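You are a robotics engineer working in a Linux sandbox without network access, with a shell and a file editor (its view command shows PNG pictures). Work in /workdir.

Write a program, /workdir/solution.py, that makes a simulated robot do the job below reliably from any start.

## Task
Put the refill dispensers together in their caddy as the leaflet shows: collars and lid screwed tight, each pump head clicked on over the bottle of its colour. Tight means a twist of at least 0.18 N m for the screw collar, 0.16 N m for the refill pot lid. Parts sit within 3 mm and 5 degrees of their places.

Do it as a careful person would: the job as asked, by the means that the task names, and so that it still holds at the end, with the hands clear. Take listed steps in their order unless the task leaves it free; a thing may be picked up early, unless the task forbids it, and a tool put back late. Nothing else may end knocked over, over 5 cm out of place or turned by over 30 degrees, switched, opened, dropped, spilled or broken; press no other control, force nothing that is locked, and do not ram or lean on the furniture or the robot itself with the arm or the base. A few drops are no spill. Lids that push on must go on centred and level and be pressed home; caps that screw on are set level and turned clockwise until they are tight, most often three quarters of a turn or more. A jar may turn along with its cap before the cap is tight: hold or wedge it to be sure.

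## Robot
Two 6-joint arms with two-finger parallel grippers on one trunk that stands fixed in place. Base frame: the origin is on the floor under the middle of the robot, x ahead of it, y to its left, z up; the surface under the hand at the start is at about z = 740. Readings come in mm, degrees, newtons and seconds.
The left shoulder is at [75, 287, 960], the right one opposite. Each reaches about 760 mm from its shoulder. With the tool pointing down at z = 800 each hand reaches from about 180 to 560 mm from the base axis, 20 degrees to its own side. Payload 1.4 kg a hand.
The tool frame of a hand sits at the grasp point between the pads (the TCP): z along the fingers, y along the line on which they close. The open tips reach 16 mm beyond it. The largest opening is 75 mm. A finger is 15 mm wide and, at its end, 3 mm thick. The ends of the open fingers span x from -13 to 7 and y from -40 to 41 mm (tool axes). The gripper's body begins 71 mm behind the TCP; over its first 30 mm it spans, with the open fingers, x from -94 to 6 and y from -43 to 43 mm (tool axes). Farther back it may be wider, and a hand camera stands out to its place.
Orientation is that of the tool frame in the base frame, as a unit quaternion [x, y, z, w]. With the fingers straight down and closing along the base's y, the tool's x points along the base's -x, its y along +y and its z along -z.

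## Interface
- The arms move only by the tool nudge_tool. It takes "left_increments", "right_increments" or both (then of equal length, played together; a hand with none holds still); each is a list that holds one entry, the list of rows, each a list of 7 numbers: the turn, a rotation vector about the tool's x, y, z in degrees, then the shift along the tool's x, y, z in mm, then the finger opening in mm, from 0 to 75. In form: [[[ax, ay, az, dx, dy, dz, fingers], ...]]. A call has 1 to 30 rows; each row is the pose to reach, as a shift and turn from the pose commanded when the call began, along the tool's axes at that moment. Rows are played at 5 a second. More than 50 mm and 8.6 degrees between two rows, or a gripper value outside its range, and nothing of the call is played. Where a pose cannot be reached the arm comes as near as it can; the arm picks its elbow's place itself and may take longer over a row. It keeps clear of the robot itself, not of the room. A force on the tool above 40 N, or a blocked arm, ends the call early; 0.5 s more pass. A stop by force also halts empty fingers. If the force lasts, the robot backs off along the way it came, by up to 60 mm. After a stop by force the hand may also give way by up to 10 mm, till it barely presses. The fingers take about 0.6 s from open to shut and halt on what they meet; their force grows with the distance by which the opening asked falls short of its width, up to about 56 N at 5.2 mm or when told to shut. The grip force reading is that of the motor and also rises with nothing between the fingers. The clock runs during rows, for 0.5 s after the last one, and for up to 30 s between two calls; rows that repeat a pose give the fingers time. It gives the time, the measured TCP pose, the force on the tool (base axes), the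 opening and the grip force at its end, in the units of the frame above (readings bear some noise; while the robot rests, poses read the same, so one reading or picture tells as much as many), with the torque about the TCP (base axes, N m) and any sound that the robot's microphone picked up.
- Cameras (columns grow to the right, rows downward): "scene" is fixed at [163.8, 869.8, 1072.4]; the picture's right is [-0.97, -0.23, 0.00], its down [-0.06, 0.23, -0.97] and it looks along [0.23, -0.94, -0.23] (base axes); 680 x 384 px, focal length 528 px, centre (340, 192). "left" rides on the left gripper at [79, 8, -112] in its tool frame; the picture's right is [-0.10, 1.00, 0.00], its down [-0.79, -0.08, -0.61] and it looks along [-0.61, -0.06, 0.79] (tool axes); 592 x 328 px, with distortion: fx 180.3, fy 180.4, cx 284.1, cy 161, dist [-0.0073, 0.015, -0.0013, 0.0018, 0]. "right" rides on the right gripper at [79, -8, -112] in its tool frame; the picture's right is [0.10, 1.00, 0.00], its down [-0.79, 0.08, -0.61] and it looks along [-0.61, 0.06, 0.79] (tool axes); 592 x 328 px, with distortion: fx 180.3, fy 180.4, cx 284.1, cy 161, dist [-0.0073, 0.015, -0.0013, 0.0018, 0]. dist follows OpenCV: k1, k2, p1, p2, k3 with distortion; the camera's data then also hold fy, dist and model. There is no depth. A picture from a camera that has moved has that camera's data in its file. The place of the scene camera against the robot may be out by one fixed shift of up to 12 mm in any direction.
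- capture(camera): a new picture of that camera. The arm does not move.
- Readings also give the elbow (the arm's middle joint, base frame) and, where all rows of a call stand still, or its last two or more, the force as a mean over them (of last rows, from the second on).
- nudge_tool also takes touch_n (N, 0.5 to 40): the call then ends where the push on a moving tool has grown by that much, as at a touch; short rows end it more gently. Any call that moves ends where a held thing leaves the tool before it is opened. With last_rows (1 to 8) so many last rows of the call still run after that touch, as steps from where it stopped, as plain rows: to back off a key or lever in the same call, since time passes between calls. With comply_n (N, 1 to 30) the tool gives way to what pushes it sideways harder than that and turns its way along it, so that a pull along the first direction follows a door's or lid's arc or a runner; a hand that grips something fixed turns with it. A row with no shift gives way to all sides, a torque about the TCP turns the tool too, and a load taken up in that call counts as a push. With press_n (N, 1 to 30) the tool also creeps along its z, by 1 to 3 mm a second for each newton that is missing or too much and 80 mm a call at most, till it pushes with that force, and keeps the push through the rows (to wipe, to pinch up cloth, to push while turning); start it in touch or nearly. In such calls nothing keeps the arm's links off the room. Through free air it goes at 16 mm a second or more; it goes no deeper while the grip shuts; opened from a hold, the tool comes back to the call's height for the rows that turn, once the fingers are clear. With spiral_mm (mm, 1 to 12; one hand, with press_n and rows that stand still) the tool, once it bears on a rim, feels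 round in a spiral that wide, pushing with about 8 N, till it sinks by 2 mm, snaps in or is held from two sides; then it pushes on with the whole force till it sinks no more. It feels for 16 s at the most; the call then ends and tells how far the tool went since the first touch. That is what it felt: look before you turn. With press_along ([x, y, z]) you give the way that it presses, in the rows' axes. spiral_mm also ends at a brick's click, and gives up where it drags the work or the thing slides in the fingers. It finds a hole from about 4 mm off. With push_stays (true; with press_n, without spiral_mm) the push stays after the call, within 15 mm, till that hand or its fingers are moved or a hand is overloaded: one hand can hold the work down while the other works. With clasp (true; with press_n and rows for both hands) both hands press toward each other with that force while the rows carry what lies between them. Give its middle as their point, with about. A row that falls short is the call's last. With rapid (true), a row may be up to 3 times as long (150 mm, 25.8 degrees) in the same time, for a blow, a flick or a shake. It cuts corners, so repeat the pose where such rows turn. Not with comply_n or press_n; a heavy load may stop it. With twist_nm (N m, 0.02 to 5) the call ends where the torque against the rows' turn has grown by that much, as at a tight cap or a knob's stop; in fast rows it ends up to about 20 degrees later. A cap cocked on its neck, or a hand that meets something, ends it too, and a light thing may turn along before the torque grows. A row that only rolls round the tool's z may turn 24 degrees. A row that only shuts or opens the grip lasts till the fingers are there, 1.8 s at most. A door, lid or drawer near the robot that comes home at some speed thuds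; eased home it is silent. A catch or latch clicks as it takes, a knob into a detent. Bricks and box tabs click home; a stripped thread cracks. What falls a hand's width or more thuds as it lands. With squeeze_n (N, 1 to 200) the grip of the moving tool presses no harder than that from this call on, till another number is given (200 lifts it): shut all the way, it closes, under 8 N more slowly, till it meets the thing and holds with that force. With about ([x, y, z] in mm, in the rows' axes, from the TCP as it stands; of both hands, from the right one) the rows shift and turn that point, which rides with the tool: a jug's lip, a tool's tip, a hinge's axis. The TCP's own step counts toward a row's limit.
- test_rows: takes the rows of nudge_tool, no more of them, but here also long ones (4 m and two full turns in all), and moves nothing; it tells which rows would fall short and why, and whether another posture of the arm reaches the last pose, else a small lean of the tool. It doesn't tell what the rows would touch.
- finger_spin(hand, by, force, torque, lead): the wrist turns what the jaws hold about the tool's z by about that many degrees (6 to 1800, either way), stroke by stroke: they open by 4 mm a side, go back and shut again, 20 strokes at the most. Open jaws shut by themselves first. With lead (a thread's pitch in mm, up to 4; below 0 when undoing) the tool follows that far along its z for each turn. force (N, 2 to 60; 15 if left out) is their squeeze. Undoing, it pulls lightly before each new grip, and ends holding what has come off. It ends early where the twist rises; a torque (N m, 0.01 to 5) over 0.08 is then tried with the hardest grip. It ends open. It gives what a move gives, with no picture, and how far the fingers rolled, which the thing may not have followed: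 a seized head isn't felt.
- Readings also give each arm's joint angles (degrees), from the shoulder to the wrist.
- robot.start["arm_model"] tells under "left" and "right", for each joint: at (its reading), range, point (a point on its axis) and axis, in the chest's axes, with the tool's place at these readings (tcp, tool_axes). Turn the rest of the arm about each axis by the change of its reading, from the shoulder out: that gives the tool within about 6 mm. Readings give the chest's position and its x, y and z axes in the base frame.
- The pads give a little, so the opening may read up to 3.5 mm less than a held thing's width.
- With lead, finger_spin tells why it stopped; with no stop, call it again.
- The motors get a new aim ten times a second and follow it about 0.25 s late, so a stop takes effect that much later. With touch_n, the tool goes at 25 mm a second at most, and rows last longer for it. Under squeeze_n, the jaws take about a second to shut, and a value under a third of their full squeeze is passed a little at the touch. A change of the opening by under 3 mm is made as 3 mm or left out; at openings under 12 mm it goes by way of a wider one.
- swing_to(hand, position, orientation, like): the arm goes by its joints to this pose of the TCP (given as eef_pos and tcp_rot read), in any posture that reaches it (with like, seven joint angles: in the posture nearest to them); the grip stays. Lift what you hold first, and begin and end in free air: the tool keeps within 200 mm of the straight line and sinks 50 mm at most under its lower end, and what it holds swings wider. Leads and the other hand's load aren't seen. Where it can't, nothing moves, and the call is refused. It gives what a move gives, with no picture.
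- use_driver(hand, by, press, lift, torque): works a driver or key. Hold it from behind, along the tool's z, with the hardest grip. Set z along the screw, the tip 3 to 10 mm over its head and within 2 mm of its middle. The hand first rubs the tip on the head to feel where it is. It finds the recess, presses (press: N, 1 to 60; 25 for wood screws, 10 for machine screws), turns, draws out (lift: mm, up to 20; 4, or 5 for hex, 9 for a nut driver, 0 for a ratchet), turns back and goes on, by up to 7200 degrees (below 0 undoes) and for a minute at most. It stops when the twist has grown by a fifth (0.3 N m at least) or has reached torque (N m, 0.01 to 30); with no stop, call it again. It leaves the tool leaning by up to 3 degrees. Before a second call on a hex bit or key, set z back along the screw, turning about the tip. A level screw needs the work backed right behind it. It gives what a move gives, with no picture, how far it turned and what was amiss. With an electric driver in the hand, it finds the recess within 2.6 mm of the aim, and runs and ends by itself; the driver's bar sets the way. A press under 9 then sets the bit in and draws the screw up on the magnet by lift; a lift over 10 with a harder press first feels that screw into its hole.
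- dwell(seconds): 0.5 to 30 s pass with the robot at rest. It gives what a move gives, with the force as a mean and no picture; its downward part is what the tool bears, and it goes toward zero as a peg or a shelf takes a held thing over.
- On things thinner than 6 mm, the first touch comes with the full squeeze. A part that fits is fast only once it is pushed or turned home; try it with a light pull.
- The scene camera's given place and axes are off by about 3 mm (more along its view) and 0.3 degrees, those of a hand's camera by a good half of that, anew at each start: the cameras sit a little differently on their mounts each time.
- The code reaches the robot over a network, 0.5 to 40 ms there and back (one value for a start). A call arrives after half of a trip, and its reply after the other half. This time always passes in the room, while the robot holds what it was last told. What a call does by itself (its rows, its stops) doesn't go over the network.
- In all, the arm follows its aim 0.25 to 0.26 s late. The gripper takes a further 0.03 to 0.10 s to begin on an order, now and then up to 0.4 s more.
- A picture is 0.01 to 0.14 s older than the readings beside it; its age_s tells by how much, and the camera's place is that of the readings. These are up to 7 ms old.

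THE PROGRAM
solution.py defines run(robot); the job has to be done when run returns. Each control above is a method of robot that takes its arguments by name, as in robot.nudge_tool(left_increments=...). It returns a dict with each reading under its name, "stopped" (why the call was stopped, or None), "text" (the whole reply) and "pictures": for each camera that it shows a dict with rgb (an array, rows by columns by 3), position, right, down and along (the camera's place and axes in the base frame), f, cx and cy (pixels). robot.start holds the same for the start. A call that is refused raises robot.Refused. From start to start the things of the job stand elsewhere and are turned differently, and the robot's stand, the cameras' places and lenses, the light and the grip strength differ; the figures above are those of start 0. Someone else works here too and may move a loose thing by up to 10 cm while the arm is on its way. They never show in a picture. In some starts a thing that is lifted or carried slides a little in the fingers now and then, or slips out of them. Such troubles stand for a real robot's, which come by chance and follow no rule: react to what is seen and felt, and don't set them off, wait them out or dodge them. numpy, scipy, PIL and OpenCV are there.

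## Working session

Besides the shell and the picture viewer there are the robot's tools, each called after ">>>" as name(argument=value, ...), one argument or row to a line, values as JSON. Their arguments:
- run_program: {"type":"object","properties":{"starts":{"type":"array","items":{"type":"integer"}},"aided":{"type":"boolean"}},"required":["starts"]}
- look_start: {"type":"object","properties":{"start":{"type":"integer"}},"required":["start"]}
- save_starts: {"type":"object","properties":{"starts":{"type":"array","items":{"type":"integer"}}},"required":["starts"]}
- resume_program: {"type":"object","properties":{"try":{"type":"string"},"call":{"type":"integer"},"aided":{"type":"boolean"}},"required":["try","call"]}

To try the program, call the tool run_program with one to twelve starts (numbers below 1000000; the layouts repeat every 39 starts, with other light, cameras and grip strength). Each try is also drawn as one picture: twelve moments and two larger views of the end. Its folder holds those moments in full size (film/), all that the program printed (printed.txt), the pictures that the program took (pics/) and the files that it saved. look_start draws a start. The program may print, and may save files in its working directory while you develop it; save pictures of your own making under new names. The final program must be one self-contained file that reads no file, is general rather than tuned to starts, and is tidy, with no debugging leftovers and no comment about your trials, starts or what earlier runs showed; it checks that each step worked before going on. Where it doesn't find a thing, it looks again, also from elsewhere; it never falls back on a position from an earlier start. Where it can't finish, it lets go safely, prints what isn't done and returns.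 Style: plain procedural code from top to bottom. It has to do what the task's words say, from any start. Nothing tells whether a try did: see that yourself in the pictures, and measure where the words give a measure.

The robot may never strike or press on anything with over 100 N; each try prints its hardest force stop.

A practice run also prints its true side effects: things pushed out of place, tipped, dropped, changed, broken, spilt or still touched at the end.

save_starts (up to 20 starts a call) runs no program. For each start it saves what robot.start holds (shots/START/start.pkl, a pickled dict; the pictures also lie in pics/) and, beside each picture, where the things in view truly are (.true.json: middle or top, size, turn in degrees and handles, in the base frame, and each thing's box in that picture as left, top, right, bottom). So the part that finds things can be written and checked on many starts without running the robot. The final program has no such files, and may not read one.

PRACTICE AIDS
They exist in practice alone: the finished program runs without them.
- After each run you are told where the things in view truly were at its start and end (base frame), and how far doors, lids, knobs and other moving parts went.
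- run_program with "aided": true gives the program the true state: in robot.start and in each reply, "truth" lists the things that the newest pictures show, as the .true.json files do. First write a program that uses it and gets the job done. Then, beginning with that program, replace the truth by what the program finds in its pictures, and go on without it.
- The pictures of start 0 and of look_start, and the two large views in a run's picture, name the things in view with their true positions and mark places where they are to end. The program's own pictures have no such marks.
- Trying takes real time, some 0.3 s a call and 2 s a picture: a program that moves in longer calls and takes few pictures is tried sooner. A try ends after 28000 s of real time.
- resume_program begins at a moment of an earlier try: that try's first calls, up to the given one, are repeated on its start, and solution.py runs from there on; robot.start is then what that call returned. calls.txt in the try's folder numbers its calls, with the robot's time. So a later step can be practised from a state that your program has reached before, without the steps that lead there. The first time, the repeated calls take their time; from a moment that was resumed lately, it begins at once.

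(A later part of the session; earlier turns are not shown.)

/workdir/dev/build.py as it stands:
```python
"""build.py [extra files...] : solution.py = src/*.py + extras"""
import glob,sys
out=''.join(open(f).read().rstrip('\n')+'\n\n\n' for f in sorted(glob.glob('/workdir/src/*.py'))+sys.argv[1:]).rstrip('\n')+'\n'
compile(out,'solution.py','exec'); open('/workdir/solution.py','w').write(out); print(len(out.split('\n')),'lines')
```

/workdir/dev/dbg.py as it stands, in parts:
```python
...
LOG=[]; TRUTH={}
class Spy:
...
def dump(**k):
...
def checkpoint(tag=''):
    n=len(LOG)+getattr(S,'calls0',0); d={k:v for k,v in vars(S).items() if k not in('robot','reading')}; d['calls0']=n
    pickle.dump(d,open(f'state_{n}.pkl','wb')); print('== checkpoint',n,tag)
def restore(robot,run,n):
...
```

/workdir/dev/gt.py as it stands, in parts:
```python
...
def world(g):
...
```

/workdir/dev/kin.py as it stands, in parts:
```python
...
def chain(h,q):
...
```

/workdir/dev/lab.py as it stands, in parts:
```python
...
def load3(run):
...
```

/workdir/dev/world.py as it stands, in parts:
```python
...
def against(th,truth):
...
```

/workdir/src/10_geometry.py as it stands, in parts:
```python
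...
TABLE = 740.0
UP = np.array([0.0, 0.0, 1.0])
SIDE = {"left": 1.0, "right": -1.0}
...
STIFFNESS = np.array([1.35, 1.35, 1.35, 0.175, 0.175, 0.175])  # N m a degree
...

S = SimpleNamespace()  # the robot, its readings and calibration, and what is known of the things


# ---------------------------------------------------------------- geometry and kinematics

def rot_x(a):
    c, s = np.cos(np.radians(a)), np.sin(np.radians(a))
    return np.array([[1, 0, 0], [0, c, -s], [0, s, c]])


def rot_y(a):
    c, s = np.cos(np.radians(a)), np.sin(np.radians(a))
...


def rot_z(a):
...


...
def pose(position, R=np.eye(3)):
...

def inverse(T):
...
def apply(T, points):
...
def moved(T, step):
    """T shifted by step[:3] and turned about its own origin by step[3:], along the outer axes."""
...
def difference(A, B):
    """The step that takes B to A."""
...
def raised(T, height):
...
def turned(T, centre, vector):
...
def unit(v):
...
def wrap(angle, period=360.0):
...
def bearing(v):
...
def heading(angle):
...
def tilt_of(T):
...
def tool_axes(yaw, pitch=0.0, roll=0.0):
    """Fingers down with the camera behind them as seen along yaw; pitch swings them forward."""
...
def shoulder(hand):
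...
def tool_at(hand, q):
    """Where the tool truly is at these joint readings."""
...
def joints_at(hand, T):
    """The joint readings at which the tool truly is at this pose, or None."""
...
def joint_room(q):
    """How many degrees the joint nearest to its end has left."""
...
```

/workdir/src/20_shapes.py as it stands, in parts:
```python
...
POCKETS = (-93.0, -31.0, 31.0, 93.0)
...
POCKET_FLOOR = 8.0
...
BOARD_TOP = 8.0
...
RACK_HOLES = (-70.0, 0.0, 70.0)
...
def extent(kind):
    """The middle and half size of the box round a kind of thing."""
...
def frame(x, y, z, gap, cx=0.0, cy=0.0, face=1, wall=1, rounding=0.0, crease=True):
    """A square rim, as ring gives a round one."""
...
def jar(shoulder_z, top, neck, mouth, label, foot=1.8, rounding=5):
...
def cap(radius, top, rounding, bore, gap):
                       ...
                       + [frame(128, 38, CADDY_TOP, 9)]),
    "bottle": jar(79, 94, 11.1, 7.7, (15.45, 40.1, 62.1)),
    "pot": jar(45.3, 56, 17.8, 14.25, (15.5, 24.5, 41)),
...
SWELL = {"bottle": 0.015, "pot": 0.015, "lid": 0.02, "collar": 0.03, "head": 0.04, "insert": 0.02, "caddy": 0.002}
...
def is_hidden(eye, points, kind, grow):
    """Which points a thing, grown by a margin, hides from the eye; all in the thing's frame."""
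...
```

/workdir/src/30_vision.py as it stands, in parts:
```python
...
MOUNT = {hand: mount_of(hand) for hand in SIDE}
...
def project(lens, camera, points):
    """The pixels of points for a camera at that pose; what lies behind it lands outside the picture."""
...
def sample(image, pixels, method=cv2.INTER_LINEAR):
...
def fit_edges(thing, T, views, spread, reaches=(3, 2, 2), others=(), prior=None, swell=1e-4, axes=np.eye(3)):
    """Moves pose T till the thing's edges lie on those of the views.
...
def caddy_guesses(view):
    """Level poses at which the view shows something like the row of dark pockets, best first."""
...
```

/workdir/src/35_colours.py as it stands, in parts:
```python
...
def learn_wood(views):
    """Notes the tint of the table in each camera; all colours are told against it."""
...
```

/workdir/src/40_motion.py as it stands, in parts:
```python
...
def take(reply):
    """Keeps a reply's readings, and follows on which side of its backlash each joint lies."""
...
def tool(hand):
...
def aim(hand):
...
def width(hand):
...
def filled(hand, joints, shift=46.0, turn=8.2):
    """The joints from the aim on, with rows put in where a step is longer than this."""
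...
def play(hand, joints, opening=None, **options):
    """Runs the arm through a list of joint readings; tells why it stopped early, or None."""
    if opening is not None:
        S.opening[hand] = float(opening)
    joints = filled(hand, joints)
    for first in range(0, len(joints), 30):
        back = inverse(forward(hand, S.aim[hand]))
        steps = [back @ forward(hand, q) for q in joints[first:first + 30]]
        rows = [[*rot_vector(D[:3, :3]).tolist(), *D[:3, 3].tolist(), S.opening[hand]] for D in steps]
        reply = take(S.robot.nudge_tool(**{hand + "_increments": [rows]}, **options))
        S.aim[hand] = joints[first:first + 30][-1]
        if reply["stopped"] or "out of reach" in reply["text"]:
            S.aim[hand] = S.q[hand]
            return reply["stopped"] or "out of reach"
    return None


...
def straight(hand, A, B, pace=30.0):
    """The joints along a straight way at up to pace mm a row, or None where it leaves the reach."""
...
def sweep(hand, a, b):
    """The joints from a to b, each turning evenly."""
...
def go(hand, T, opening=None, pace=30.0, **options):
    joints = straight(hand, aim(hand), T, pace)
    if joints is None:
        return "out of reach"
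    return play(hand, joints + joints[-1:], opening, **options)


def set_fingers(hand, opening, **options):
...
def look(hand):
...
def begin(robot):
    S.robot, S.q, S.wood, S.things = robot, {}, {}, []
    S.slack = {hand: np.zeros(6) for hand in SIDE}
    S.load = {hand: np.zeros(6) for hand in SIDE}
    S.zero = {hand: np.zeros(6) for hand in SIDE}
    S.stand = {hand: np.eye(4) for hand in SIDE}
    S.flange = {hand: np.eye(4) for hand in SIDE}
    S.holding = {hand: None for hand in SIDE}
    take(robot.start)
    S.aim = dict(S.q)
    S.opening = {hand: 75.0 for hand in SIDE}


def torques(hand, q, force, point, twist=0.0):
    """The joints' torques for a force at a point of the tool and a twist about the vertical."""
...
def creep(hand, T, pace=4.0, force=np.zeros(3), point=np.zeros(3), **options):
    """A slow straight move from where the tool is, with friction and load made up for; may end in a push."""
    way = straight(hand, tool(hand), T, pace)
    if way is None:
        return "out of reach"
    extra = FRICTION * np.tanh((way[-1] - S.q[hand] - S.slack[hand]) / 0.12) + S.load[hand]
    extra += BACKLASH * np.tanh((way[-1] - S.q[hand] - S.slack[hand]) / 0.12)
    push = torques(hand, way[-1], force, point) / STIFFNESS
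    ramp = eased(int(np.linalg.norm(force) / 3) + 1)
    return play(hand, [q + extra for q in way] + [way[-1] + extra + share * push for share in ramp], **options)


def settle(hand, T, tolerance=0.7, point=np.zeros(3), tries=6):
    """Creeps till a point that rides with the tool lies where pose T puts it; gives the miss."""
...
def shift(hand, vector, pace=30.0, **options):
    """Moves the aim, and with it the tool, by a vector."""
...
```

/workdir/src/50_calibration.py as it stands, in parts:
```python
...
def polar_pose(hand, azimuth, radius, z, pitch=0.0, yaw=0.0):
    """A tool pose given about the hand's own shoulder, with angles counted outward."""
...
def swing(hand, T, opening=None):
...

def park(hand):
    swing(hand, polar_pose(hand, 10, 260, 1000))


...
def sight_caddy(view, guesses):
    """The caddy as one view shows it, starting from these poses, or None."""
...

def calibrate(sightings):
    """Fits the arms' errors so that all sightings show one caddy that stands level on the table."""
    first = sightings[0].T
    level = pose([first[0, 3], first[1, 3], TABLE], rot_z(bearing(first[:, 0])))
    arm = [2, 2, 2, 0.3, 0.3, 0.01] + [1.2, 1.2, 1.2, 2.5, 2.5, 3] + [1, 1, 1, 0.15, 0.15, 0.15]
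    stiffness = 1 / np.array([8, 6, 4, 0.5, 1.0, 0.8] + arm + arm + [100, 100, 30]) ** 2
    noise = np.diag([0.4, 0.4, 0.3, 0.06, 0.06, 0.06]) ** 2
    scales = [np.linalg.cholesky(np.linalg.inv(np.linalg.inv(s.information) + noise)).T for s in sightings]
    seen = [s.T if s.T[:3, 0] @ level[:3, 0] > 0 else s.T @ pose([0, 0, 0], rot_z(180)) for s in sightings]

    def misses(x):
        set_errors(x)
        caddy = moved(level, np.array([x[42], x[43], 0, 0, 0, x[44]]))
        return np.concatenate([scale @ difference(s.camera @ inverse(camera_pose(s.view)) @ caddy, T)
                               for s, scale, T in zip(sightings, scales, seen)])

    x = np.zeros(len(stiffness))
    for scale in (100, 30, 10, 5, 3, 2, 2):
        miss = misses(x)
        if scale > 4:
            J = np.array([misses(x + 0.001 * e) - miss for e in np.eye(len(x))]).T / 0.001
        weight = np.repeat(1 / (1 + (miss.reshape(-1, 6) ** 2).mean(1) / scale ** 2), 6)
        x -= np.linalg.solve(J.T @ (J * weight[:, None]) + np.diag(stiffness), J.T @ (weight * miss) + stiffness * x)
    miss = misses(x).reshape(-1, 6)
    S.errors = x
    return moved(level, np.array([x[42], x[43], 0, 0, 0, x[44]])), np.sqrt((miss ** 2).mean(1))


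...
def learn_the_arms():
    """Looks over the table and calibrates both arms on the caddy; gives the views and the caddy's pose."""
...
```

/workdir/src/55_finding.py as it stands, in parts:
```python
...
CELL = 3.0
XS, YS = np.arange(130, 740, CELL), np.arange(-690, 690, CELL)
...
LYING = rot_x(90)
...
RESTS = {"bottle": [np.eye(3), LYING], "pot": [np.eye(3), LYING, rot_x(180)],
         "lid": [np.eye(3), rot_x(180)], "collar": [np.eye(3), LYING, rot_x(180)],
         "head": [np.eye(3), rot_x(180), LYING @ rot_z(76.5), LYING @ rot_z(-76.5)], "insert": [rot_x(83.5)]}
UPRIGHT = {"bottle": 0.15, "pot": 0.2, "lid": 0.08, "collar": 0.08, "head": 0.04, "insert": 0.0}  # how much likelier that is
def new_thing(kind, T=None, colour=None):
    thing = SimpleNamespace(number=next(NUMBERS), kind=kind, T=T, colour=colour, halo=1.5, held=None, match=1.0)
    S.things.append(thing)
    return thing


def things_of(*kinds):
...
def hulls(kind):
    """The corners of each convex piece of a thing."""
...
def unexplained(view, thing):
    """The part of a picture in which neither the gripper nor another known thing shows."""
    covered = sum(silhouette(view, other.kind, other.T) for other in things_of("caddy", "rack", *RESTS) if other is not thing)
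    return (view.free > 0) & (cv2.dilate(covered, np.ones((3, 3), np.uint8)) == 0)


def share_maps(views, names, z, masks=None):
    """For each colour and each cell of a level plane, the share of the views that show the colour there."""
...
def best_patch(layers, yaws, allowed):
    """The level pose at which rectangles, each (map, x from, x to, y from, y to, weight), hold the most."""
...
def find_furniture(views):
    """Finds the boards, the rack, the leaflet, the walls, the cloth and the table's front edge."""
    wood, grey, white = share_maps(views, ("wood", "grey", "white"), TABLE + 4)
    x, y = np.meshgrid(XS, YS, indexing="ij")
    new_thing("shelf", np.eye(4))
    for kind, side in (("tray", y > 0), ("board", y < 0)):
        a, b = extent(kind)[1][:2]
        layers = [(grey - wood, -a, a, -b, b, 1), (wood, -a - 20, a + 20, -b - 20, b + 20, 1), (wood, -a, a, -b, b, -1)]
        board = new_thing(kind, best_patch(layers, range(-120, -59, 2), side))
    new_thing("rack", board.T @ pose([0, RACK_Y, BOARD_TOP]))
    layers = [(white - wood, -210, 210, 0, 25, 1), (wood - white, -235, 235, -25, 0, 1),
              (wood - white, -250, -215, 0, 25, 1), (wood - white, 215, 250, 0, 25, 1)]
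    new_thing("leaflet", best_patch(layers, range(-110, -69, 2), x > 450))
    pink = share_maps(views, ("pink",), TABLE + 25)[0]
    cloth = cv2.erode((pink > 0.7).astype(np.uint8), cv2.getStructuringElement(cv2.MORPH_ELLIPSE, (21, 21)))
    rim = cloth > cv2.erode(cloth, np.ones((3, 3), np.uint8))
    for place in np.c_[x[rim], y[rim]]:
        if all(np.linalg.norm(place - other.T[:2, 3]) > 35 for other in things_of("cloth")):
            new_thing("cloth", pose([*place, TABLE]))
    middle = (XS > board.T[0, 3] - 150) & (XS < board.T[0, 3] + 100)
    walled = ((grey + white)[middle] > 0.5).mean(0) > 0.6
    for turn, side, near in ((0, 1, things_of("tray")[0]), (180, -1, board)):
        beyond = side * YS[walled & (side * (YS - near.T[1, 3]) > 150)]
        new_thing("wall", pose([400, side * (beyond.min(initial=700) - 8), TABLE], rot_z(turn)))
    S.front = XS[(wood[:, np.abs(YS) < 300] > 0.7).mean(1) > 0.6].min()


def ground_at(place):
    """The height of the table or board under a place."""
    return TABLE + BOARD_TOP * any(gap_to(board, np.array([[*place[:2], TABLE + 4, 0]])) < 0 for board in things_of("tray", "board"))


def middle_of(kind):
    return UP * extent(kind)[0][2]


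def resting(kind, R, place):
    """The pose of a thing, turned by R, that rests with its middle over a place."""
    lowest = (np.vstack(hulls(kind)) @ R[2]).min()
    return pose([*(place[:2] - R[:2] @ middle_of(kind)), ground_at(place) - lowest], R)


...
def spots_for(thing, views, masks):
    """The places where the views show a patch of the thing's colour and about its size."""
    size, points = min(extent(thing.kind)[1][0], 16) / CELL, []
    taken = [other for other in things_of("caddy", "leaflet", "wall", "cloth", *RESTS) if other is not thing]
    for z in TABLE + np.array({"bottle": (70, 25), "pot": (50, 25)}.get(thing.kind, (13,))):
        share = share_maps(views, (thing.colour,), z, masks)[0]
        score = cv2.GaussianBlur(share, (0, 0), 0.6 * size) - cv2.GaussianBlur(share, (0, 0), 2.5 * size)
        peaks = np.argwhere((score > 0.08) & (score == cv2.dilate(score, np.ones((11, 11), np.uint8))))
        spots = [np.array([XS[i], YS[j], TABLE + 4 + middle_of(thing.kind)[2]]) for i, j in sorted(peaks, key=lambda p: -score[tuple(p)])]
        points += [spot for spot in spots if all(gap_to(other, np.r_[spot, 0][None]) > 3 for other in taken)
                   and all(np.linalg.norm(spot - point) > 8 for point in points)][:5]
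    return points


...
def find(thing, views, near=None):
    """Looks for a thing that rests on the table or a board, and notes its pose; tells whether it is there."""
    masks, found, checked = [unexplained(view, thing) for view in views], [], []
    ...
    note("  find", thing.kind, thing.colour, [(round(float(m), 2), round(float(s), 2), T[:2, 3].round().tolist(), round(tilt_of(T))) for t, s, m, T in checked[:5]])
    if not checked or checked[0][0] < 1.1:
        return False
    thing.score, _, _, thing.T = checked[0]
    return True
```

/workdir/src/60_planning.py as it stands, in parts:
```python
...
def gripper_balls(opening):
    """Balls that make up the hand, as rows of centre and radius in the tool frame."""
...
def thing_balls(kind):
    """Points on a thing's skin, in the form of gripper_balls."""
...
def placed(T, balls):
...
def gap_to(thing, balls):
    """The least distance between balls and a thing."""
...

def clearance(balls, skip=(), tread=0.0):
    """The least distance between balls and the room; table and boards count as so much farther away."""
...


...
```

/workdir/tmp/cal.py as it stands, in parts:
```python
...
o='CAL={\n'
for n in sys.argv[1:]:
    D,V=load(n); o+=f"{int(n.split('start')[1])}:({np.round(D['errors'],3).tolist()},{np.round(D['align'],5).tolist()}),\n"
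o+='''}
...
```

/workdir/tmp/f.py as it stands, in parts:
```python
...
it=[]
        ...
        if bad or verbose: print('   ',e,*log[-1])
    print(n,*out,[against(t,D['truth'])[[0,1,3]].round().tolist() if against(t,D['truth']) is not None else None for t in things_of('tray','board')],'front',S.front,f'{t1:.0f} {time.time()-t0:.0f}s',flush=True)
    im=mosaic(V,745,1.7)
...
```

View /workdir/tmp/a.png

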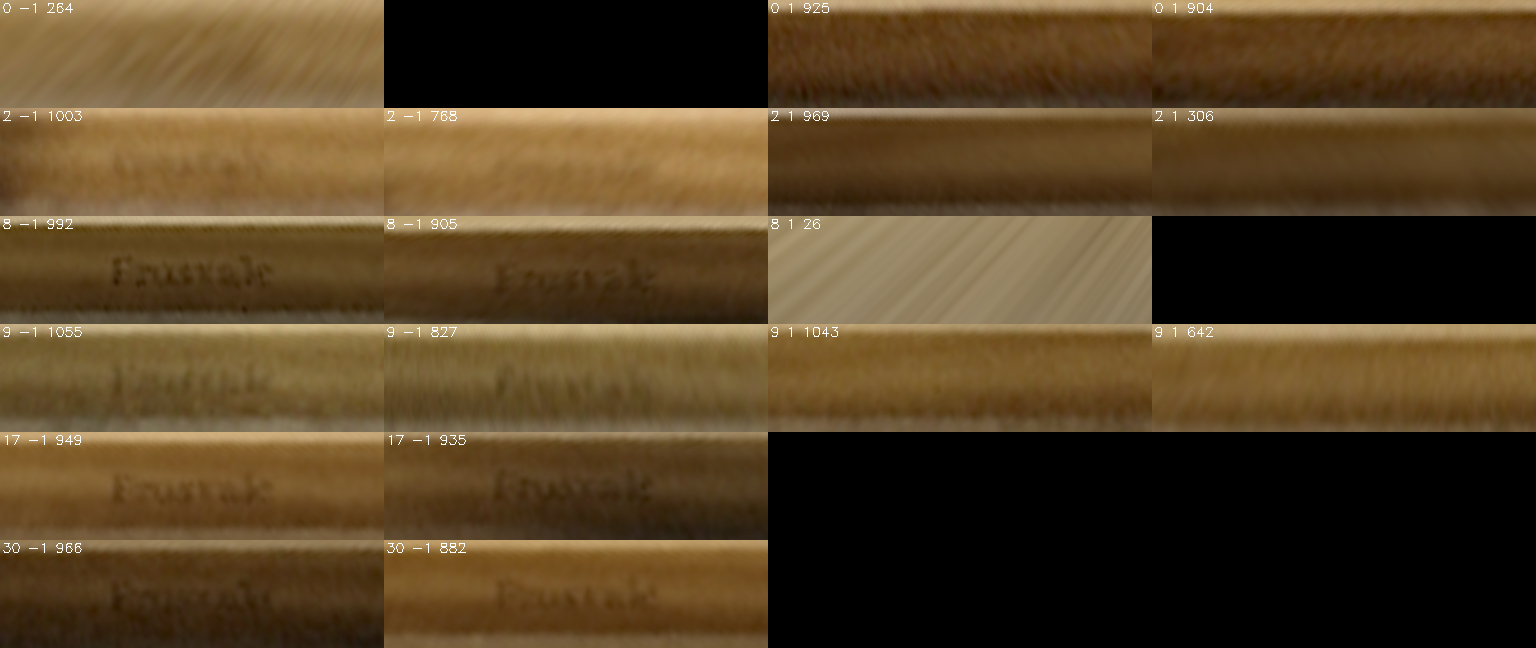

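```bash
cd /workdir; cp -r src src_old1; python3 - <<'E'
import re
def sub(f,a,b,n=1):
    s=open(f).read(); assert a in s,(f,a); open(f,'w').write(s.replace(a,b,n))
sub('src/10_geometry.py','''what is known of the things

''','''what is known of the things


class Mishap(Exception):
    """A step has not gone as planned."""


def note(*words):
    pass

''')
sub('src/20_shapes.py','''    "bottle": jar(79''','''    "tray": frame(110, 100, BOARD_TOP, 12, crease=False),
    "board": frame(115, 110, BOARD_TOP, 12, crease=False),
    "bottle": jar(79''')
# motion: stops raise
sub('src/40_motion.py','''    """Runs the arm through a list of joint readings; tells why it stopped early, or None."""''','''    """Runs the arm through a list of joint readings; tells whether a twist that was asked for stopped it."""''')
sub('src/40_motion.py','''        if reply["stopped"] or "out of reach" in reply["text"]:
            S.aim[hand] = S.q[hand]
            return reply["stopped"] or "out of reach"
    return None
''','''        stopped = reply["stopped"] or "out of reach" in reply["text"] and "out of reach"
        if stopped:
            S.aim[hand] = S.q[hand]
        if S.holding[hand] and width(hand) < 3:
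            raise Mishap("it has slipped out of the fingers")
        if stopped and "twist_nm" not in options:
            raise Mishap(f"the arm has stopped: {stopped}")
        if stopped:
            return True
    return False
''')
sub('src/40_motion.py','''    if joints is None:
        return "out of reach"
''','''    if joints is None:
        raise Mishap("a pose is out of reach")
''')
sub('src/40_motion.py','''    if way is None:
        return "out of reach"
''','''    if way is None:
        raise Mishap("a pose is out of reach")
''')
sub('src/40_motion.py','''    S.robot, S.q, S.wood, S.things = robot, {}, {}, []''','''    S.robot, S.q, S.wood, S.things, S.working = robot, {}, {}, [], None''')
sub('src/50_calibration.py','''def park(hand):
    swing(hand, polar_pose(hand, 10, 260, 1000))''','''def parking_pose(hand):
    return polar_pose(hand, 10, 260, 1000)


def park(hand):
    swing(hand, parking_pose(hand))''')
sub('src/50_calibration.py','''sightings



''','''sightings

''')
f='src/55_finding.py'
sub(f,'''halo=1.5, held=None, match=1.0)''','''halo=1.5, held=None, match=1.0, seat=None)''')
sub(f,'''        board = new_thing(kind, best_patch(layers, range(-120, -59, 2), side))
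''','''        board = new_thing(kind, best_patch(layers, range(-120, -59, 2), side))
        board.T = fit_edges(board, board.T, views, [4, 4, 0.1, 0.01, 0.01, 2], (4, 3, 2, 2)).T
''')
sub(f,'''    S.front = XS[(wood[:, np.abs(YS) < 300] > 0.7).mean(1) > 0.6].min()
''','''    front = XS[(wood[:, np.abs(YS) < 300] > 0.7).mean(1) > 0.6].min()
    S.table = (x > front) & (cv2.dilate(cloth, cv2.getStructuringElement(cv2.MORPH_ELLIPSE, (25, 25))) == 0)
''')
s=open(f).read()
a=s.index('def ground_at'); b=s.index('def middle_of')
s=s[:a]+'''def ground_at(points):
    """The height of the table or board under points."""
    on_board = [(np.abs(apply(inverse(board.T), points)[..., :2]) < extent(board.kind)[1][:2]).all(-1)
                for board in things_of("tray", "board")]
    return TABLE + BOARD_TOP * np.any(on_board, 0)


'''+s[b:]
s=s.replace('''ground_at(place) - lowest], R)''','''ground_at([*place[:2], TABLE]) - lowest], R)''')
s=s.replace('''np.argwhere((score > 0.08) & (score''','''np.argwhere(S.table & (score > 0.08) & (score''')
s=s.replace('''def resting(kind''','''def centre(thing):
    return apply(thing.T, middle_of(thing.kind))


def resting(kind''')
open(f,'w').write(s)
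E
export OMP_NUM_THREADS=1 OPENBLAS_NUM_THREADS=1; sed -i "s/'front',S.front/'front',XS[S.table.any(1)].min()/; s/\.round()\.tolist() if against/.round(1).tolist() if against/" tmp/f.py; (python3 tmp/f.py 2 4 6 8 > tmp/o1 & python3 tmp/f.py 30 9 10 15 > tmp/o2; wait; cat tmp/o1 tmp/o2)
```

```text
    [ -87.57 -773.14    0.    -12.94    0.  ]   find bottle pink [(0.23, 0.81, [482.0, -549.0], 0), (0.27, 0.77, [479.0, -552.0], 0), (0.28, 0.76, [543.0, -494.0], 0), (0.26, 0.76, [542.0, -493.0], 0), (0.25, 0.77, [480.0, -550.0], 0)]
2 b1.77 b1.58 b1.19 p1.68 l1.55 c1.89 c1.87 c1.81 h1.69 h1.67 h1.66 [[1.0, 0.5, -0.0], [0.6, -2.5, 0.2]] front 190.0 2 23s
    [ -18.02 -750.28    0.    -27.01    0.  ]   find bottle pink [(0.38, 0.79, [543.0, -443.0], 0), (0.37, 0.79, [544.0, -445.0], 0), (0.34, 0.79, [542.0, -443.0], 0), (0.25, 0.78, [481.0, -500.0], 0), (0.26, 0.76, [481.0, -500.0], 0)]
4 b1.79 b1.83 b1.31 p1.79 l1.94 c1.89 c1.86 c1.79 h1.76 h1.41 h1.65 [[1.5, 0.6, -0.0], [0.1, -1.3, -0.1]] front 148.0 2 25s
    [-11.57   8.18   0.   170.55   0.  ]   find head blue [(0.77, 0.38, [614.0, -312.0], 0), (0.7, 0.42, [607.0, -315.0], 90), (0.69, 0.41, [618.0, -300.0], 90), (0.63, 0.39, [612.0, -310.0], 180)]
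6 b1.79 b1.89 b1.98 p2.01 l1.75 c1.81 c1.80 c1.74 h1.79 h1.18 h1.76 [[1.6, 1.1, -0.1], [0.7, 0.1, -0.2]] front 238.0 2 22s
8 b1.78 b1.84 b1.71 p2.00 l1.69 c1.92 c1.89 c1.78 h1.77 h1.68 h1.76 [[-1.2, 1.4, 0.2], [0.6, -0.4, -0.3]] front 145.0 2 20s
30 b1.85 b1.87 b1.77 p1.83 l1.87 c1.88 c1.88 c1.79 h1.80 h1.48 h1.74 [[3.1, 1.7, -0.9], [-0.7, -0.0, -0.5]] front 238.0 2 24s
9 b1.92 b1.90 b1.86 p1.95 l1.92 c1.92 c1.86 c1.85 h1.72 h1.67 h1.73 [[-0.3, 1.5, 0.8], [-0.1, -1.0, 0.2]] front 151.0 2 22s
10 b1.90 b1.89 b1.79 p1.96 l1.78 c1.81 c1.78 c1.76 h1.75 h1.79 h1.78 [[-1.5, -0.1, 0.4], [1.6, -0.2, 0.4]] front 238.0 2 22s
15 b1.97 b1.92 b1.80 p1.96 l1.92 c1.78 c1.74 c1.73 h1.65 h1.25 h1.71 [[0.0, 1.2, 0.3], [1.9, -0.4, 0.2]] front 190.0 2 22s
```

```bash
cd /workdir; python3 - <<'E'
def sub(f,a,b,n=1):
    s=open(f).read(); assert a in s,(f,a); open(f,'w').write(s.replace(a,b,n))
f='src/55_finding.py'
sub(f,'''    S.table = (x > front) & (cv2.dilate(cloth, cv2.getStructuringElement(cv2.MORPH_ELLIPSE, (25, 25))) == 0)
''','''    patches = cv2.connectedComponents((pink > 0.5).astype(np.uint8))[1]
    S.table = (x > front) & ~np.isin(patches, patches[cloth > 0])
''')
sub(f,'''    if not checked or checked[0][0] < 1.1:''','''    if not checked or checked[0][0] < 1.1 or checked[0][2] < 0.42:''')
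E
export OMP_NUM_THREADS=1 OPENBLAS_NUM_THREADS=1; (python3 tmp/f.py 2 -v > tmp/o1 & python3 tmp/f.py 4 > tmp/o2; wait; grep -v collar tmp/o1; cat tmp/o2)
```

```text
    [-0.08 -0.6   0.   -0.54  0.  ]   find bottle green [(0.74, 0.88, [444.0, 172.0], 0), (0.72, 0.88, [444.0, 172.0], 0), (0.56, 0.88, [445.0, 173.0], 0), (0.54, 0.88, [444.0, 173.0], 0), (0.49, 0.88, [446.0, 173.0], 0)]
    [-0.38  0.99  0.    0.26  0.  ]   find bottle blue [(0.61, 0.82, [452.0, 296.0], 0), (0.63, 0.8, [453.0, 296.0], 0), (0.59, 0.82, [451.0, 296.0], 0), (0.61, 0.79, [453.0, 296.0], 0), (0.54, 0.8, [455.0, 296.0], 0)]
    [0.86 0.54 0.   7.6  0.  ]   find bottle pink [(0.59, 0.76, [571.0, 225.0], 0), (0.58, 0.76, [571.0, 224.0], 0), (0.48, 0.76, [572.0, 223.0], 0), (0.23, 0.81, [482.0, -549.0], 0), (0.28, 0.76, [543.0, -494.0], 0)]
    [0.89 0.97 0.   0.38 0.  ]   find pot gold [(0.75, 0.73, [371.0, 291.0], 0), (0.61, 0.73, [371.0, 291.0], 0), (0.58, 0.73, [371.0, 291.0], 0), (0.46, 0.72, [376.0, 291.0], 0), (0.46, 0.72, [375.0, 292.0], 0)]
    [ 2.46 -0.69  0.   -0.    0.  ]   find lid gold [(0.56, 0.91, [378.0, 215.0], 0), (0.44, 0.91, [377.0, 216.0], 180), (0.48, 0.55, [560.0, -331.0], 0), (0.44, 0.55, [561.0, -332.0], 180), (0.26, 0.53, [429.0, -281.0], 0)]
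    [ 0.17 -1.66  0.   -0.94  0.  ]   find head green [(0.79, 0.86, [350.0, -255.0], 0), (0.62, 0.81, [355.0, -257.0], 180), (0.67, 0.74, [351.0, -263.0], 90), (0.63, 0.73, [349.0, -245.0], 90)]
    [ 0.36 -2.44  0.    0.29  0.  ]   find head blue [(0.78, 0.85, [441.0, -391.0], 0), (0.57, 0.75, [440.0, -390.0], 180), (0.53, 0.74, [450.0, -387.0], 90), (0.51, 0.72, [445.0, -399.0], 90)]
    [-0.09 -3.1   0.    1.18  0.  ]   find head pink [(0.82, 0.8, [313.0, -432.0], 0), (0.6, 0.78, [314.0, -432.0], 180), (0.56, 0.73, [323.0, -431.0], 90), (0.57, 0.71, [308.0, -440.0], 90)]
2 b1.77 b1.58 b1.49 p1.68 l1.55 c1.89 c1.87 c1.81 h1.69 h1.67 h1.66 [[1.0, 0.5, -0.0], [0.6, -2.5, 0.2]] front 190.0 2 21s
4 b1.79 b1.83 b1.50 p1.79 l1.94 c1.89 c1.86 c1.79 h1.76 h1.40 h1.65 [[1.5, 0.6, -0.0], [0.1, -1.3, -0.1]] front 148.0 2 22s
```

```bash
cd /workdir; python3 - <<'E'
s=open('src/60_planning.py').read()
head=s[:s.index('def clearance')]
open('src/60_clear.py','w').write(head+'''def clearance(balls, skip=()):
    """The least distance between balls and the things that stand about, up to 40."""
    nearest = 40.0
    low, high = (balls[:, :3] - balls[:, 3:]).min(0) - nearest, (balls[:, :3] + balls[:, 3:]).max(0) + nearest
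    for thing in things_of("shelf", "leaflet", "wall", "cloth", "rack", *RESTS):
        if thing.held is None and thing not in skip:
            middle, half = extent(thing.kind)
            middle, half = apply(thing.T, middle), np.abs(thing.T[:3, :3]) @ half
            if (middle + half > low).all() and (middle - half < high).all():
                nearest = min(nearest, gap_to(thing, balls))
    return nearest


def headroom(balls):
    """How far the lowest ball is over the table or a board."""
    return (balls[:, 2] - balls[:, 3] - ground_at(balls[:, :3])).min()


def hand_balls(hand):
    """The hand with what it holds."""
    balls, load = gripper_balls(round(width(hand))), S.holding[hand]
    return balls if load is None else np.vstack([balls, placed(load.held, thing_balls(load.kind))])


def drawn_in(hand, T):
    """The pose, brought toward the shoulder as far as the arm's reach asks for; or None."""
    inward = unit((shoulder(hand) - T[:3, 3]) * [1, 1, 0])
    for distance in range(0, 160, 10):
        nearer = pose(T[:3, 3] + distance * inward, T[:3, :3])
        if joint_room(joints_at(hand, nearer)) > 3:
            return nearer
    return None


def travel(hand, goal, opening=None):
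    """Takes the hand up, across and down to the goal, no higher than it must go to clear everything."""
    if S.working not in (None, hand):
        travel(S.working, parking_pose(S.working))
    S.working = hand
    start, balls = aim(hand), hand_balls(hand)
    if opening is not None:
        balls = np.vstack([balls, gripper_balls(round(opening))])
    enough = min(4, *(clearance(placed(T, balls)) - 1 for T in (start, goal)))
    ways = []
    for height in np.arange(min(start[2, 3], goal[2, 3]), 1100, 20):
        a, b = (drawn_in(hand, raised(T, max(height - T[2, 3], 0))) for T in (start, goal))
        up, down = (None, None) if a is None or b is None else (straight(hand, start, a, 25), straight(hand, b, goal, 20))
        if up and down:
            qa, qb = up[-1], joints_at(hand, b)
            across = np.vstack([placed(tool_at(hand, q), balls) for q in np.linspace(qa, qb, 4 + int(np.abs(qb - qa).max() / 2.5))])
            ends = clearance(np.vstack([placed(tool_at(hand, q), balls) for q in up + down]))
            lack = max(17 - min(clearance(across), headroom(across)), 0) + 3 * max(enough - ends, 0)
            ways.append((lack, up + sweep(hand, qa, qb) + down))
            if lack == 0:
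                break
    lack, joints = min(ways, key=lambda way: way[0], default=(np.inf, None))
    if lack > 0:
        note("  travel lacks", round(lack, 1))
    if lack > 25:
        raise Mishap("there is no free way")
    play(hand, joints + joints[-1:], opening)


def stance_cost(hand, T, opening, rise, skip=(), wanted=12.0):
    """How bad it is to come down from a height to pose T and work there; infinite where it cannot be done."""
    q = joints_at(hand, T)
    room = joint_room(q)
    if room < 4 or (room := min(room, joint_room(joints_at(hand, raised(T, rise))))) < 4:
        return np.inf
    balls = placed(T, gripper_balls(round(opening)))
    column = np.vstack([balls + [0, 0, z, 0] for z in np.linspace(0, rise, int(np.ceil(rise / 15)) + 1)])
    gap = min(clearance(column, skip), headroom(balls[balls[:, 3] > 0]))
    if gap < wanted / 4:
        return np.inf
    return (max(22 - room, 0) / 12) ** 2 + (3 * max(1 - gap / wanted, 0)) ** 2 + (q[5] / 100) ** 2
''')
import os; os.remove('src/60_planning.py')
s=open('src/55_finding.py').read()
s=s.replace('''"head": [np.eye(3), rot_x(180), LYING @ rot_z(76.5), LYING @ rot_z(-76.5)], "insert": [rot_x(83.5)]}''','''"head": [np.eye(3), rot_x(180), LYING @ rot_z(76.5), LYING @ rot_z(-76.5)], "insert": [rot_x(83.5)],
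         "caddy": [np.eye(3)]}''')
s=s.replace('things_of("caddy", "rack", *RESTS)','things_of("rack", *RESTS)').replace('things_of("caddy", "leaflet", "wall", "cloth", *RESTS)','things_of("leaflet", "wall", "cloth", *RESTS)')
s=s.replace('''    thing.score, _, _, thing.T = checked[0]''','''    thing.score, _, _, thing.T = checked[0]
    thing.seat = None''')
open('src/55_finding.py','w').write(s)
E
cat > src/62_looking.py <<'E'
# ---------------------------------------------------------------- looking closely

def viewpoint(target, distance, skip=(), direction=None):
    """The best hand and pose for a picture of a point, if asked from a direction; and how bad they are."""
    best = np.inf, None, None
    points = target + 8 * np.vstack([np.eye(3), -np.eye(3)])
    blinds = [thing for thing in things_of("rack", *RESTS) if thing not in skip]
    for hand, yaw, pitch, lean, extra in itertools.product(SIDE, (0, -35, 35, -70, 70), (12, 25, 0, 38), (19, 7), (0, 35, 70)):
        R = tool_axes(bearing(target - shoulder(hand)) + yaw, pitch)
        ray = R @ rot_y(-lean) @ UP
        eye = target - (distance + extra) * ray
        cost = 0.5 * (hand != S.working) + (extra / 40) ** 2
        cost += 12 * (1 + ray @ direction) if direction is not None else (yaw / 90) ** 2 + ((pitch + lean - 30) / 25) ** 2
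        T = pose(eye - R @ MOUNT[hand][:3, 3], R)
        if cost < best[0] and (cost := cost + stance_cost(hand, T, 75, 0, wanted=35)) < best[0]:
            hidden = [is_hidden(apply(inverse(b.T), eye), apply(inverse(b.T), points), b.kind, 3) for b in blinds]
            best = min(best, (cost + 8 * np.any(hidden, 0).mean(), hand, T), key=lambda option: option[0])
    return best


def look_at(target, distance, skip=(), direction=None):
    _, hand, T = viewpoint(target, distance, skip, direction)
    if hand is None:
        raise Mishap("no hand can get a view of the place")
    travel(hand, T, 75)
    return look(hand)


def slant(angle):
    """The direction of a camera that looks down at a slant, from the robot's side or by an angle beside it."""
    return unit(UP - 0.6 * heading(angle))


def standing(thing, loose):
    """The freedoms of a thing that stands on something."""
    is_round = thing.kind in ("lid", "collar", "insert") and abs(thing.T[2, 2]) > 0.9
    return [loose, loose, 0.3, 0.1, 0.1, 0.01 if is_round else loose * (3 if thing.kind == "head" else 1)]


def refit(thing, views, spread, reaches=(4, 3, 2, 2), scatter=0.0):
    """Fits a thing anew near where it is thought to be; tells whether the views bear that out."""
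    others = [other for other in things_of("rack", *RESTS) if other is not thing]
    starts = [thing.T] + [pose(scatter * heading(angle)) @ thing.T for angle in range(0, 360, 60) if scatter]
    fits = [fit_edges(thing, T, views, spread, reaches, others, swell=SWELL[thing.kind]) for T in starts]
    fit = max(fits, key=lambda fit: fit.match)
    note("  refit", thing.kind, fit.count, round(fit.match, 2), round(fit.size, 3), difference(fit.T, thing.T))
    if fit.count < 12 or fit.match < 0.45:
        return False
    thing.T, thing.match = fit.T, fit.match
    return True


def sweeps(last):
    """Ever more pictures in which to look for a thing: round its last place, then all over the table."""
    if last is not None:
        yield [look_at(last, 300, direction=slant(angle)) for angle in (-50, 50)]
    board, tray = things_of("board")[0], things_of("tray")[0]
    sides = [(board, -1), (tray, 1)] if last is None or last[1] < 0 else [(tray, 1), (board, -1)]
    for near, side in sides:
        yield [look_at(near.T[:3, 3] + [x, side * y, 0], 270, direction=unit(UP - [0.4, 0, 0]))
               for x, y in ((-90, 110), (150, 90), (150, -90), (-90, -110), (-60, -280), (120, -280))]


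def locate(thing):
    """Finds a loose thing from close by, and looks farther round where it is not at its last place."""
    last = None if thing.T is None else centre(thing)
    distance = 190 + np.linalg.norm(extent(thing.kind)[1])
    views = [] if last is None else [look_at(last, distance, [thing])]
    if views and thing.kind == "insert" and thing.T[2, 2] > 0.9 and refit(thing, views, standing(thing, 3), scatter=4):
        return
    if views and find(thing, views, last) and thing.score > 1.5 and thing.T[2, 2] > 0.9:
        return
    for views in itertools.chain([views] if views else [], sweeps(last)):
        if find(thing, views):
            place = centre(thing)
            close = [look_at(place, distance, [thing], slant(angle)) for angle in (-45, 45)]
            if find(thing, close, place):
                return
    thing.T = None
    raise Mishap("it is not to be seen")


def follow_caddy():
    """Moves what sits in the caddy along with it."""
    for thing in S.things:
        if thing.seat is not None:
            thing.T = seat_at(*thing.seat)


def seat_at(pocket, height):
    return S.caddy.T @ pose([POCKETS[pocket], 0, POCKET_FLOOR + height])


def locate_caddy():
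    """Finds the caddy from close by, and looks farther round where it is not at its last place."""
    caddy, last = S.caddy, centre(S.caddy)
    inside = [caddy] + [thing for thing in S.things if thing.seat]
    views = [look_at(last, 260, inside)]
    found = refit(caddy, views, standing(caddy, 5), (6, 4, 3, 2, 2)) and caddy.match > 0.75
    for views in () if found else itertools.chain([views], sweeps(last)):
        sightings = [sight_caddy(view, [guess for _, guess in caddy_guesses(view)]) for view in views]
        for sighting in sorted(filter(None, sightings), key=lambda s: -s.match)[:1]:
            yaw = bearing(caddy.T[:, 0])
            caddy.T = pose([*sighting.T[:2, 3], TABLE], rot_z(yaw + wrap(bearing(sighting.T[:, 0]) - yaw, 180)))
            follow_caddy()
            found = refit(caddy, [look_at(centre(caddy), 260, inside)], standing(caddy, 5), (6, 4, 3, 2, 2))
        if found:
            break
    if not found:
        raise Mishap("the caddy is not to be seen")
    follow_caddy()


def lettering(view, side):
    """How much more fine detail the middle of a long side of the caddy has than the wood round it."""
    along, up = np.meshgrid(np.arange(-60, 60.1, 0.5), np.arange(4, 26.1, 0.5))
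    face = apply(S.caddy.T, np.stack([along, np.full_like(along, 38 * side), up], -1))
    light = np.log(sample(view.image.mean(2), project(view.lens, view.camera, face), cv2.INTER_CUBIC) + 4)
    detail = np.abs(cv2.GaussianBlur(light, (0, 0), 1.5, sigmaY=2.5) - cv2.GaussianBlur(light, (0, 0), 6, sigmaY=2.5))
    band = np.abs(up - 15) < 5
    return np.percentile(detail[band & (np.abs(along) < 26)], 75) / np.percentile(detail[np.abs(along) > 32], 75)


def find_front():
    """Tells the caddy's front by its logo, and turns its pose round where that is on the other side."""
    caddy, votes = S.caddy, []
    faces = [(side, apply(caddy.T, [0, 38 * side, 15]), unit(1.3 * side * caddy.T[:3, 1] + UP)) for side in (-1, 1)]
    side, middle, direction = min(faces, key=lambda face: viewpoint(face[1], 150, [caddy], face[2])[0])
    for turn in (0, -25, 25):
        view = look_at(middle, 150, [caddy], rot_z(turn) @ direction)
        if not refit(caddy, [view], standing(caddy, 5), (6, 4, 3, 2, 2)):
            raise Mishap("it is not where it was")
        votes.append(np.log(lettering(view, side) / 1.7))
        note("  lettering", side, np.exp(votes[-1]) * 1.7)
        if abs(sum(votes)) > 0.35:
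            break
    if (sum(votes) > 0) == (side > 0):
        caddy.T = caddy.T @ pose([0, 0, 0], rot_z(180))
E
cat > src/65_grips.py <<'E'
# ---------------------------------------------------------------- choosing grips

# Width, height of the pads' middle over the foot, and how far that point lies beyond the TCP.
GRIP = {"bottle": (40, 60, 0), "pot": (40, 35, 7), "lid": (43.4, 10, 8), "collar": (30, 10, 8),
        "head": (18, 10, 8), "insert": (12, 94.5, 8), "caddy": (21, 23, 6)}
# From what height a thing is taken, and from what height it is put.
RISE = {"bottle": (60, 45), "pot": (50, 45), "lid": (45, 30), "collar": (45, 50), "head": (45, 30),
        "insert": (95, 100), "caddy": (45, 20)}
# After what turn about its axis a thing looks the same, as far as grips go.
PERIOD = {"bottle": 90, "pot": 90, "lid": 15, "collar": 15, "insert": 15, "head": 360, "caddy": 360}
ENDWISE = (13.5, 166.5, 193.5, 346.5)  # grips on a head from its back to the tip of its nozzle


def grips(kind):
    """The grips on a kind of thing, as the hand's yaw and pitch in the thing's frame."""
    yaws = {"caddy": (90, 270), "head": (65, 90, 115, 262, 270, 278) + ENDWISE}.get(kind, range(0, 360, PERIOD[kind]))
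    low, high = {"caddy": (7.5, 45), "insert": (-45, 60)}.get(kind, (-180, 180))
    return itertools.product(yaws, np.arange(low, high, 7.5))


def grip_width(kind, yaw):
    return 35 if yaw in ENDWISE else GRIP[kind][0]


@functools.lru_cache(None)
def grip_pose(kind, yaw, pitch):
    """The tool's pose in the frame of a thing that it grips."""
    _, height, beyond = GRIP[kind]
    R = tool_axes(yaw, pitch)
    if yaw in ENDWISE:
        return pose([0, -8.5, 13] - R @ [-4, 0, 10], R)
    return pose(height * UP - beyond * R[:, 2], R)


def sinking(T, opening):
    """By how much a pose has to be raised for the fingers to stay off the ground."""
    return max(1 - headroom(placed(T, gripper_balls(round(opening)))), 0)


def stack_at(T):
    """The things that stand on the upright axis through pose T."""
    return [thing for thing in things_of(*RESTS) if np.linalg.norm((thing.T - T)[:2, 3]) < 8]


def stances(thing, places, putting, seated=False):
    """For each hand and grip, the cheapest of the places (cost, pose) at which it can take or put the thing."""
    kind, best = thing.kind, {}
    for extra, T in places:
        skip = [thing] + (stack_at(T) if seated else []) + (things_of("rack") if kind == "insert" and T[2, 2] > 0.9 else [])
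        for yaw, pitch in grips(kind):
            P, opening = T @ grip_pose(kind, yaw, pitch), grip_width(kind, yaw) + (10 if putting else 17)
            if P[2, 2] > -0.55 or abs(P[2, 1]) > 0.1 or seated and yaw in ENDWISE:
                continue
            sink = sinking(P, opening) if P[2, 3] < TABLE + 45 else 0
            base = extra + ((180 - tilt_of(P)) / 28) ** 2 + (sink / (4 if putting else 1.7)) ** 2
            base += 1.5 * np.cos(np.radians(yaw)) ** 2 * seated + 2 * (yaw in ENDWISE)
            for hand in SIDE:
                known = best.get((hand, yaw, pitch), (np.inf,))[0]
                if sink < (9 if putting else 4) and base < known:
                    cost = base + stance_cost(hand, raised(P, sink), opening, RISE[kind][putting], skip)
                    if cost < known:
                        best[hand, yaw, pitch] = cost, T
    return best


def link(kind, takes, puts, slack=(0,)):
    """The cheapest way to take and put with one grip; the thing may be let go askew by the slack."""
    ends, plan = {}, SimpleNamespace(cost=np.inf)
    for ((hand, yaw, pitch), (cost, T)), askew in itertools.product(puts.items(), slack):
        key, end = (hand, yaw % PERIOD[kind], wrap(pitch + askew)), (cost + (askew / 7) ** 2, (yaw, pitch), T)
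        ends[key] = min(ends.get(key, end), end, key=lambda option: option[0])
    for (hand, yaw, pitch), (cost, _) in takes.items():
        more, put, T = ends.get((hand, yaw % PERIOD[kind], pitch), (np.inf, None, None))
        if cost + more < plan.cost:
            plan = SimpleNamespace(cost=cost + more, hand=hand, take=(yaw, pitch), put=put, goal=T,
                                   turn=grip_pose(kind, *put) @ inverse(grip_pose(kind, yaw, pitch)))
    return plan


def room_map(skip):
    """For each cell of the table, how far it is to the nearest thing or edge."""
    free = S.table.astype(np.uint8)
    for thing in things_of("tray", "board", "leaflet", "wall", "rack", *RESTS):
        for points in hulls(thing.kind) if thing is not skip else ():
            cells = cv2.convexHull(np.round((apply(thing.T, points)[:, 1::-1] - [YS[0], XS[0]]) / CELL).astype(np.int32))
            cv2.drawContours(free, [cells], 0, 0, 1 if thing.kind in ("tray", "board") else -1)
    return CELL * cv2.distanceTransform(free, cv2.DIST_L2, 5)


def room_for(kind, R, spots, room):
    """How much room a thing, turned by R, has on each of the spots."""
    points = spots[:, None] + ((thing_balls(kind)[:, :3] - middle_of(kind)) @ R.T)[:, :2]
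    return sample(room, (points[..., ::-1] - [YS[0], XS[0]]) / CELL).min(1)


def free_places(thing, R, room, count):
    """Places (cost, pose) in easy reach where the thing, turned by R, has room to rest."""
    spots = np.array(list(itertools.product(range(270, 520, 15), range(-480, 481, 15))), float)
    gaps = room_for(thing.kind, R, spots, room)
    costs = (np.maximum(45 - gaps, 0) / 16) ** 2 + np.where(gaps > 9, 0, np.inf)
    costs += (np.linalg.norm(spots - centre(thing)[:2], axis=1) / 300) ** 2
    costs += np.min([((np.linalg.norm(spots - shoulder(hand)[:2], axis=1) - 350) / 70) ** 2 for hand in SIDE], 0)
    places = []
    while len(places) < count and costs.min() < np.inf:
        spot = spots[costs.argmin()]
        places.append((costs.min(), resting(thing.kind, R, spot)))
        costs[np.linalg.norm(spots - spot, axis=1) < 70] = np.inf
    return places


def plan_relay(thing, takes, puts):
    """The best move to another place on the table, from where the thing can go on or at least lies better."""
    kind, room, best = thing.kind, room_map(thing), SimpleNamespace(total=np.inf)
    for rest in sorted(RESTS[kind], key=lambda R: -R[2, 2]):
        yaws = range(0, PERIOD[kind] if rest[2, 2] > 0.9 else 360, 30)
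        places = sorted((place for yaw in yaws for place in free_places(thing, rot_z(yaw) @ rest, room, 3)), key=lambda p: p[0])
        for cost, T in places if rest[2, 2] > thing.T[2, 2] - 0.2 and rest[2, 2] < thing.T[2, 2] + 1.3 else ():
            dead_end = 40 + tilt_of(T) / 2
            if cost + 2 + dead_end * (rest[2, 2] < 0.9) * (best.total < 40) < best.total:
                plan = link(kind, takes, stances(thing, [(cost, T)], True), (0, -7.5, 7.5, -15, 15) if kind != "caddy" else (0,))
                if plan.cost < best.total:
                    plan.total = plan.cost + min(link(kind, stances(thing, [(0, T)], False), puts).cost, dead_end)
                    best = min(best, plan, key=lambda option: option.total)
    return best


def caddy_places():
    """Places (cost, pose) for the caddy at which both hands can work on it."""
    room, places = room_map(S.caddy), []
    spots = np.array(list(itertools.product(range(300, 481, 15), range(-150, 166, 15))), float)
    for yaw in range(0, 181, 10):
        pockets = spots[:, None] + np.outer(POCKETS, heading(yaw)[:2])
        left, right = (np.linalg.norm(pockets - shoulder(hand)[:2], axis=2) for hand in SIDE)
        costs = (np.maximum(np.c_[right[:, :3] - 400, left[:, :3] - 460, left[:, 3] - 420], 0) ** 2).sum(1) / 40 ** 2
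        costs += (np.maximum(320 - pockets[..., 0], 0) ** 2).sum(1) / 25 ** 2 + 2 * np.cos(np.radians(yaw)) ** 2
        gaps = room_for("caddy", rot_z(yaw), spots, room)
        costs += (np.maximum(35 - gaps, 0) / 14) ** 2
        places += [(cost, pose([*spot, TABLE], rot_z(yaw))) for cost, spot, gap in zip(costs, spots, gaps) if gap > 11]
    return sorted(places, key=lambda place: place[0])[:10]
E
cat > src/70_handling.py <<'E'
# ---------------------------------------------------------------- taking and putting

SQUEEZE = {"bottle": 200, "pot": 200, "lid": 30, "collar": 30, "head": 200, "insert": 25, "caddy": 200}
WEIGHT = {"bottle": 0.8, "pot": 0.5, "lid": 0.1, "collar": 0.1, "head": 0.1, "insert": 0.1, "caddy": 1.5}


def held_pose(hand):
    return tool(hand) @ S.holding[hand].held


def check_load(hand, may_have_slid=True):
    """Takes a picture and measures anew how the thing lies in the fingers."""
    thing, view, T = S.holding[hand], look(hand), tool(hand)
    before, swell = held_pose(hand), SWELL[thing.kind]
    others = [other for other in things_of("rack", *RESTS) if other is not thing]
    best = fit_edges(thing, before, [view], [0.3, 0.7, 0.3, 0.4, 0.4, 0.4], (3, 2, 2), others, None, swell, T[:3, :3])
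    if may_have_slid and (best.match < 0.85 * thing.match or np.abs(difference(best.T, before)).max() > 0.7):
        for slide, tilt in itertools.product((0, 3, 6, 9, 13), (0, -7, 7)):
            guess = turned(raised(before, -slide), T[:3, 3], tilt * T[:3, 1])
            fit = fit_edges(thing, guess, [view], [2.5, 0.8, 2.5, 1, 5, 1], (4, 3, 2, 2), others, None, swell / 3, T[:3, :3])
            if fit.match > best.match + 0.04:
                best = fit
    note("  load", thing.kind, best.count, round(best.match, 2), round(best.size, 3), difference(best.T, before), width(hand))
    thing.T, thing.held, thing.match = best.T, inverse(T) @ best.T, best.match
    return view


def shut_on(hand, expected, squeeze):
    """Shuts the fingers; opens them again where they do not hold something of the expected width."""
    opening = S.opening[hand]
    set_fingers(hand, 0, squeeze_n=squeeze)
    if not -5 < width(hand) - expected < 3:
        found = width(hand)
        set_fingers(hand, opening)
        raise Mishap(f"the fingers shut to {found:.0f} mm instead of {expected:.0f} mm")


def pick(thing, plan):
    """Comes down on a thing with two looks on the way, grips it and lifts it."""
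    hand, kind, views = plan.hand, thing.kind, []
    grip, size = grip_pose(kind, *plan.take), grip_width(kind, plan.take[0])

    def over(height):
        return raised(thing.T @ grip, height + sinking(thing.T @ grip, size + 17))

    travel(hand, over(45), size + 17)
    for height, reaches in ((12, (6, 4, 3, 2, 2)), (0, (4, 3, 2, 2))):
        views.append(look(hand))
        if not refit(thing, views[-1:], standing(thing, 4), reaches) or not refit(thing, views, standing(thing, 2)):
            raise Mishap("it is not where it was")
        creep(hand, over(height), 12 if height else 4)
    settle(hand, over(0), 0.8)
    shut_on(hand, size, SQUEEZE[kind])
    refit(thing, [look(hand)], standing(thing, 1.5))
    thing.held, thing.seat, S.holding[hand] = inverse(tool(hand)) @ thing.T, None, thing
    note("  shut", width(hand), difference(thing.held, inverse(grip)))
    S.load[hand] = torques(hand, S.q[hand], UP * WEIGHT[kind], np.zeros(3)) / STIFFNESS
    shift(hand, UP * (92 if kind == "insert" and thing.T[2, 2] > 0.9 else 25), pace=12)
    check_load(hand)


def empty(hand):
    thing = S.holding[hand]
    thing.T = held_pose(hand)
    thing.held, S.holding[hand], S.load[hand] = None, None, np.zeros(6)


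def withdraw(hand, height):
    """Lifts the hand straight up, as far as the arm's reach lets it."""
    for rise in range(int(height), 0, -5):
        if straight(hand, aim(hand), raised(tool(hand), rise)):
            go(hand, raised(tool(hand), rise), pace=12)
            return


def let_go(hand, rise=45):
    opening = min(width(hand) + 12, 75)
    empty(hand)
    set_fingers(hand, opening)
    withdraw(hand, rise)


def bear(hand, T, force, radii=(0, 0), turns=0.0):
    """Pushes the held thing down with a force at its pose T, circling from one radius to the other."""
    held, rows = S.holding[hand].held, []
    shares = np.linspace(0, 1, int(7 * turns))
    offsets = [np.interp(s, (0, 1), radii) * heading(360 * turns * s) for s in shares] + [np.zeros(3)] * 3
    for offset in offsets:
        q = joints_at(hand, moved(T @ inverse(held), np.r_[offset, 0, 0, 0]))
        if joint_room(q) < 0:
            raise Mishap("a pose is out of reach")
        rows.append(q + S.load[hand] + torques(hand, q, -UP * force, held[:3, 3]) / STIFFNESS)
    play(hand, filled(hand, rows, 5, 1.2))


def relax(hand):
    """Takes a push off slowly."""
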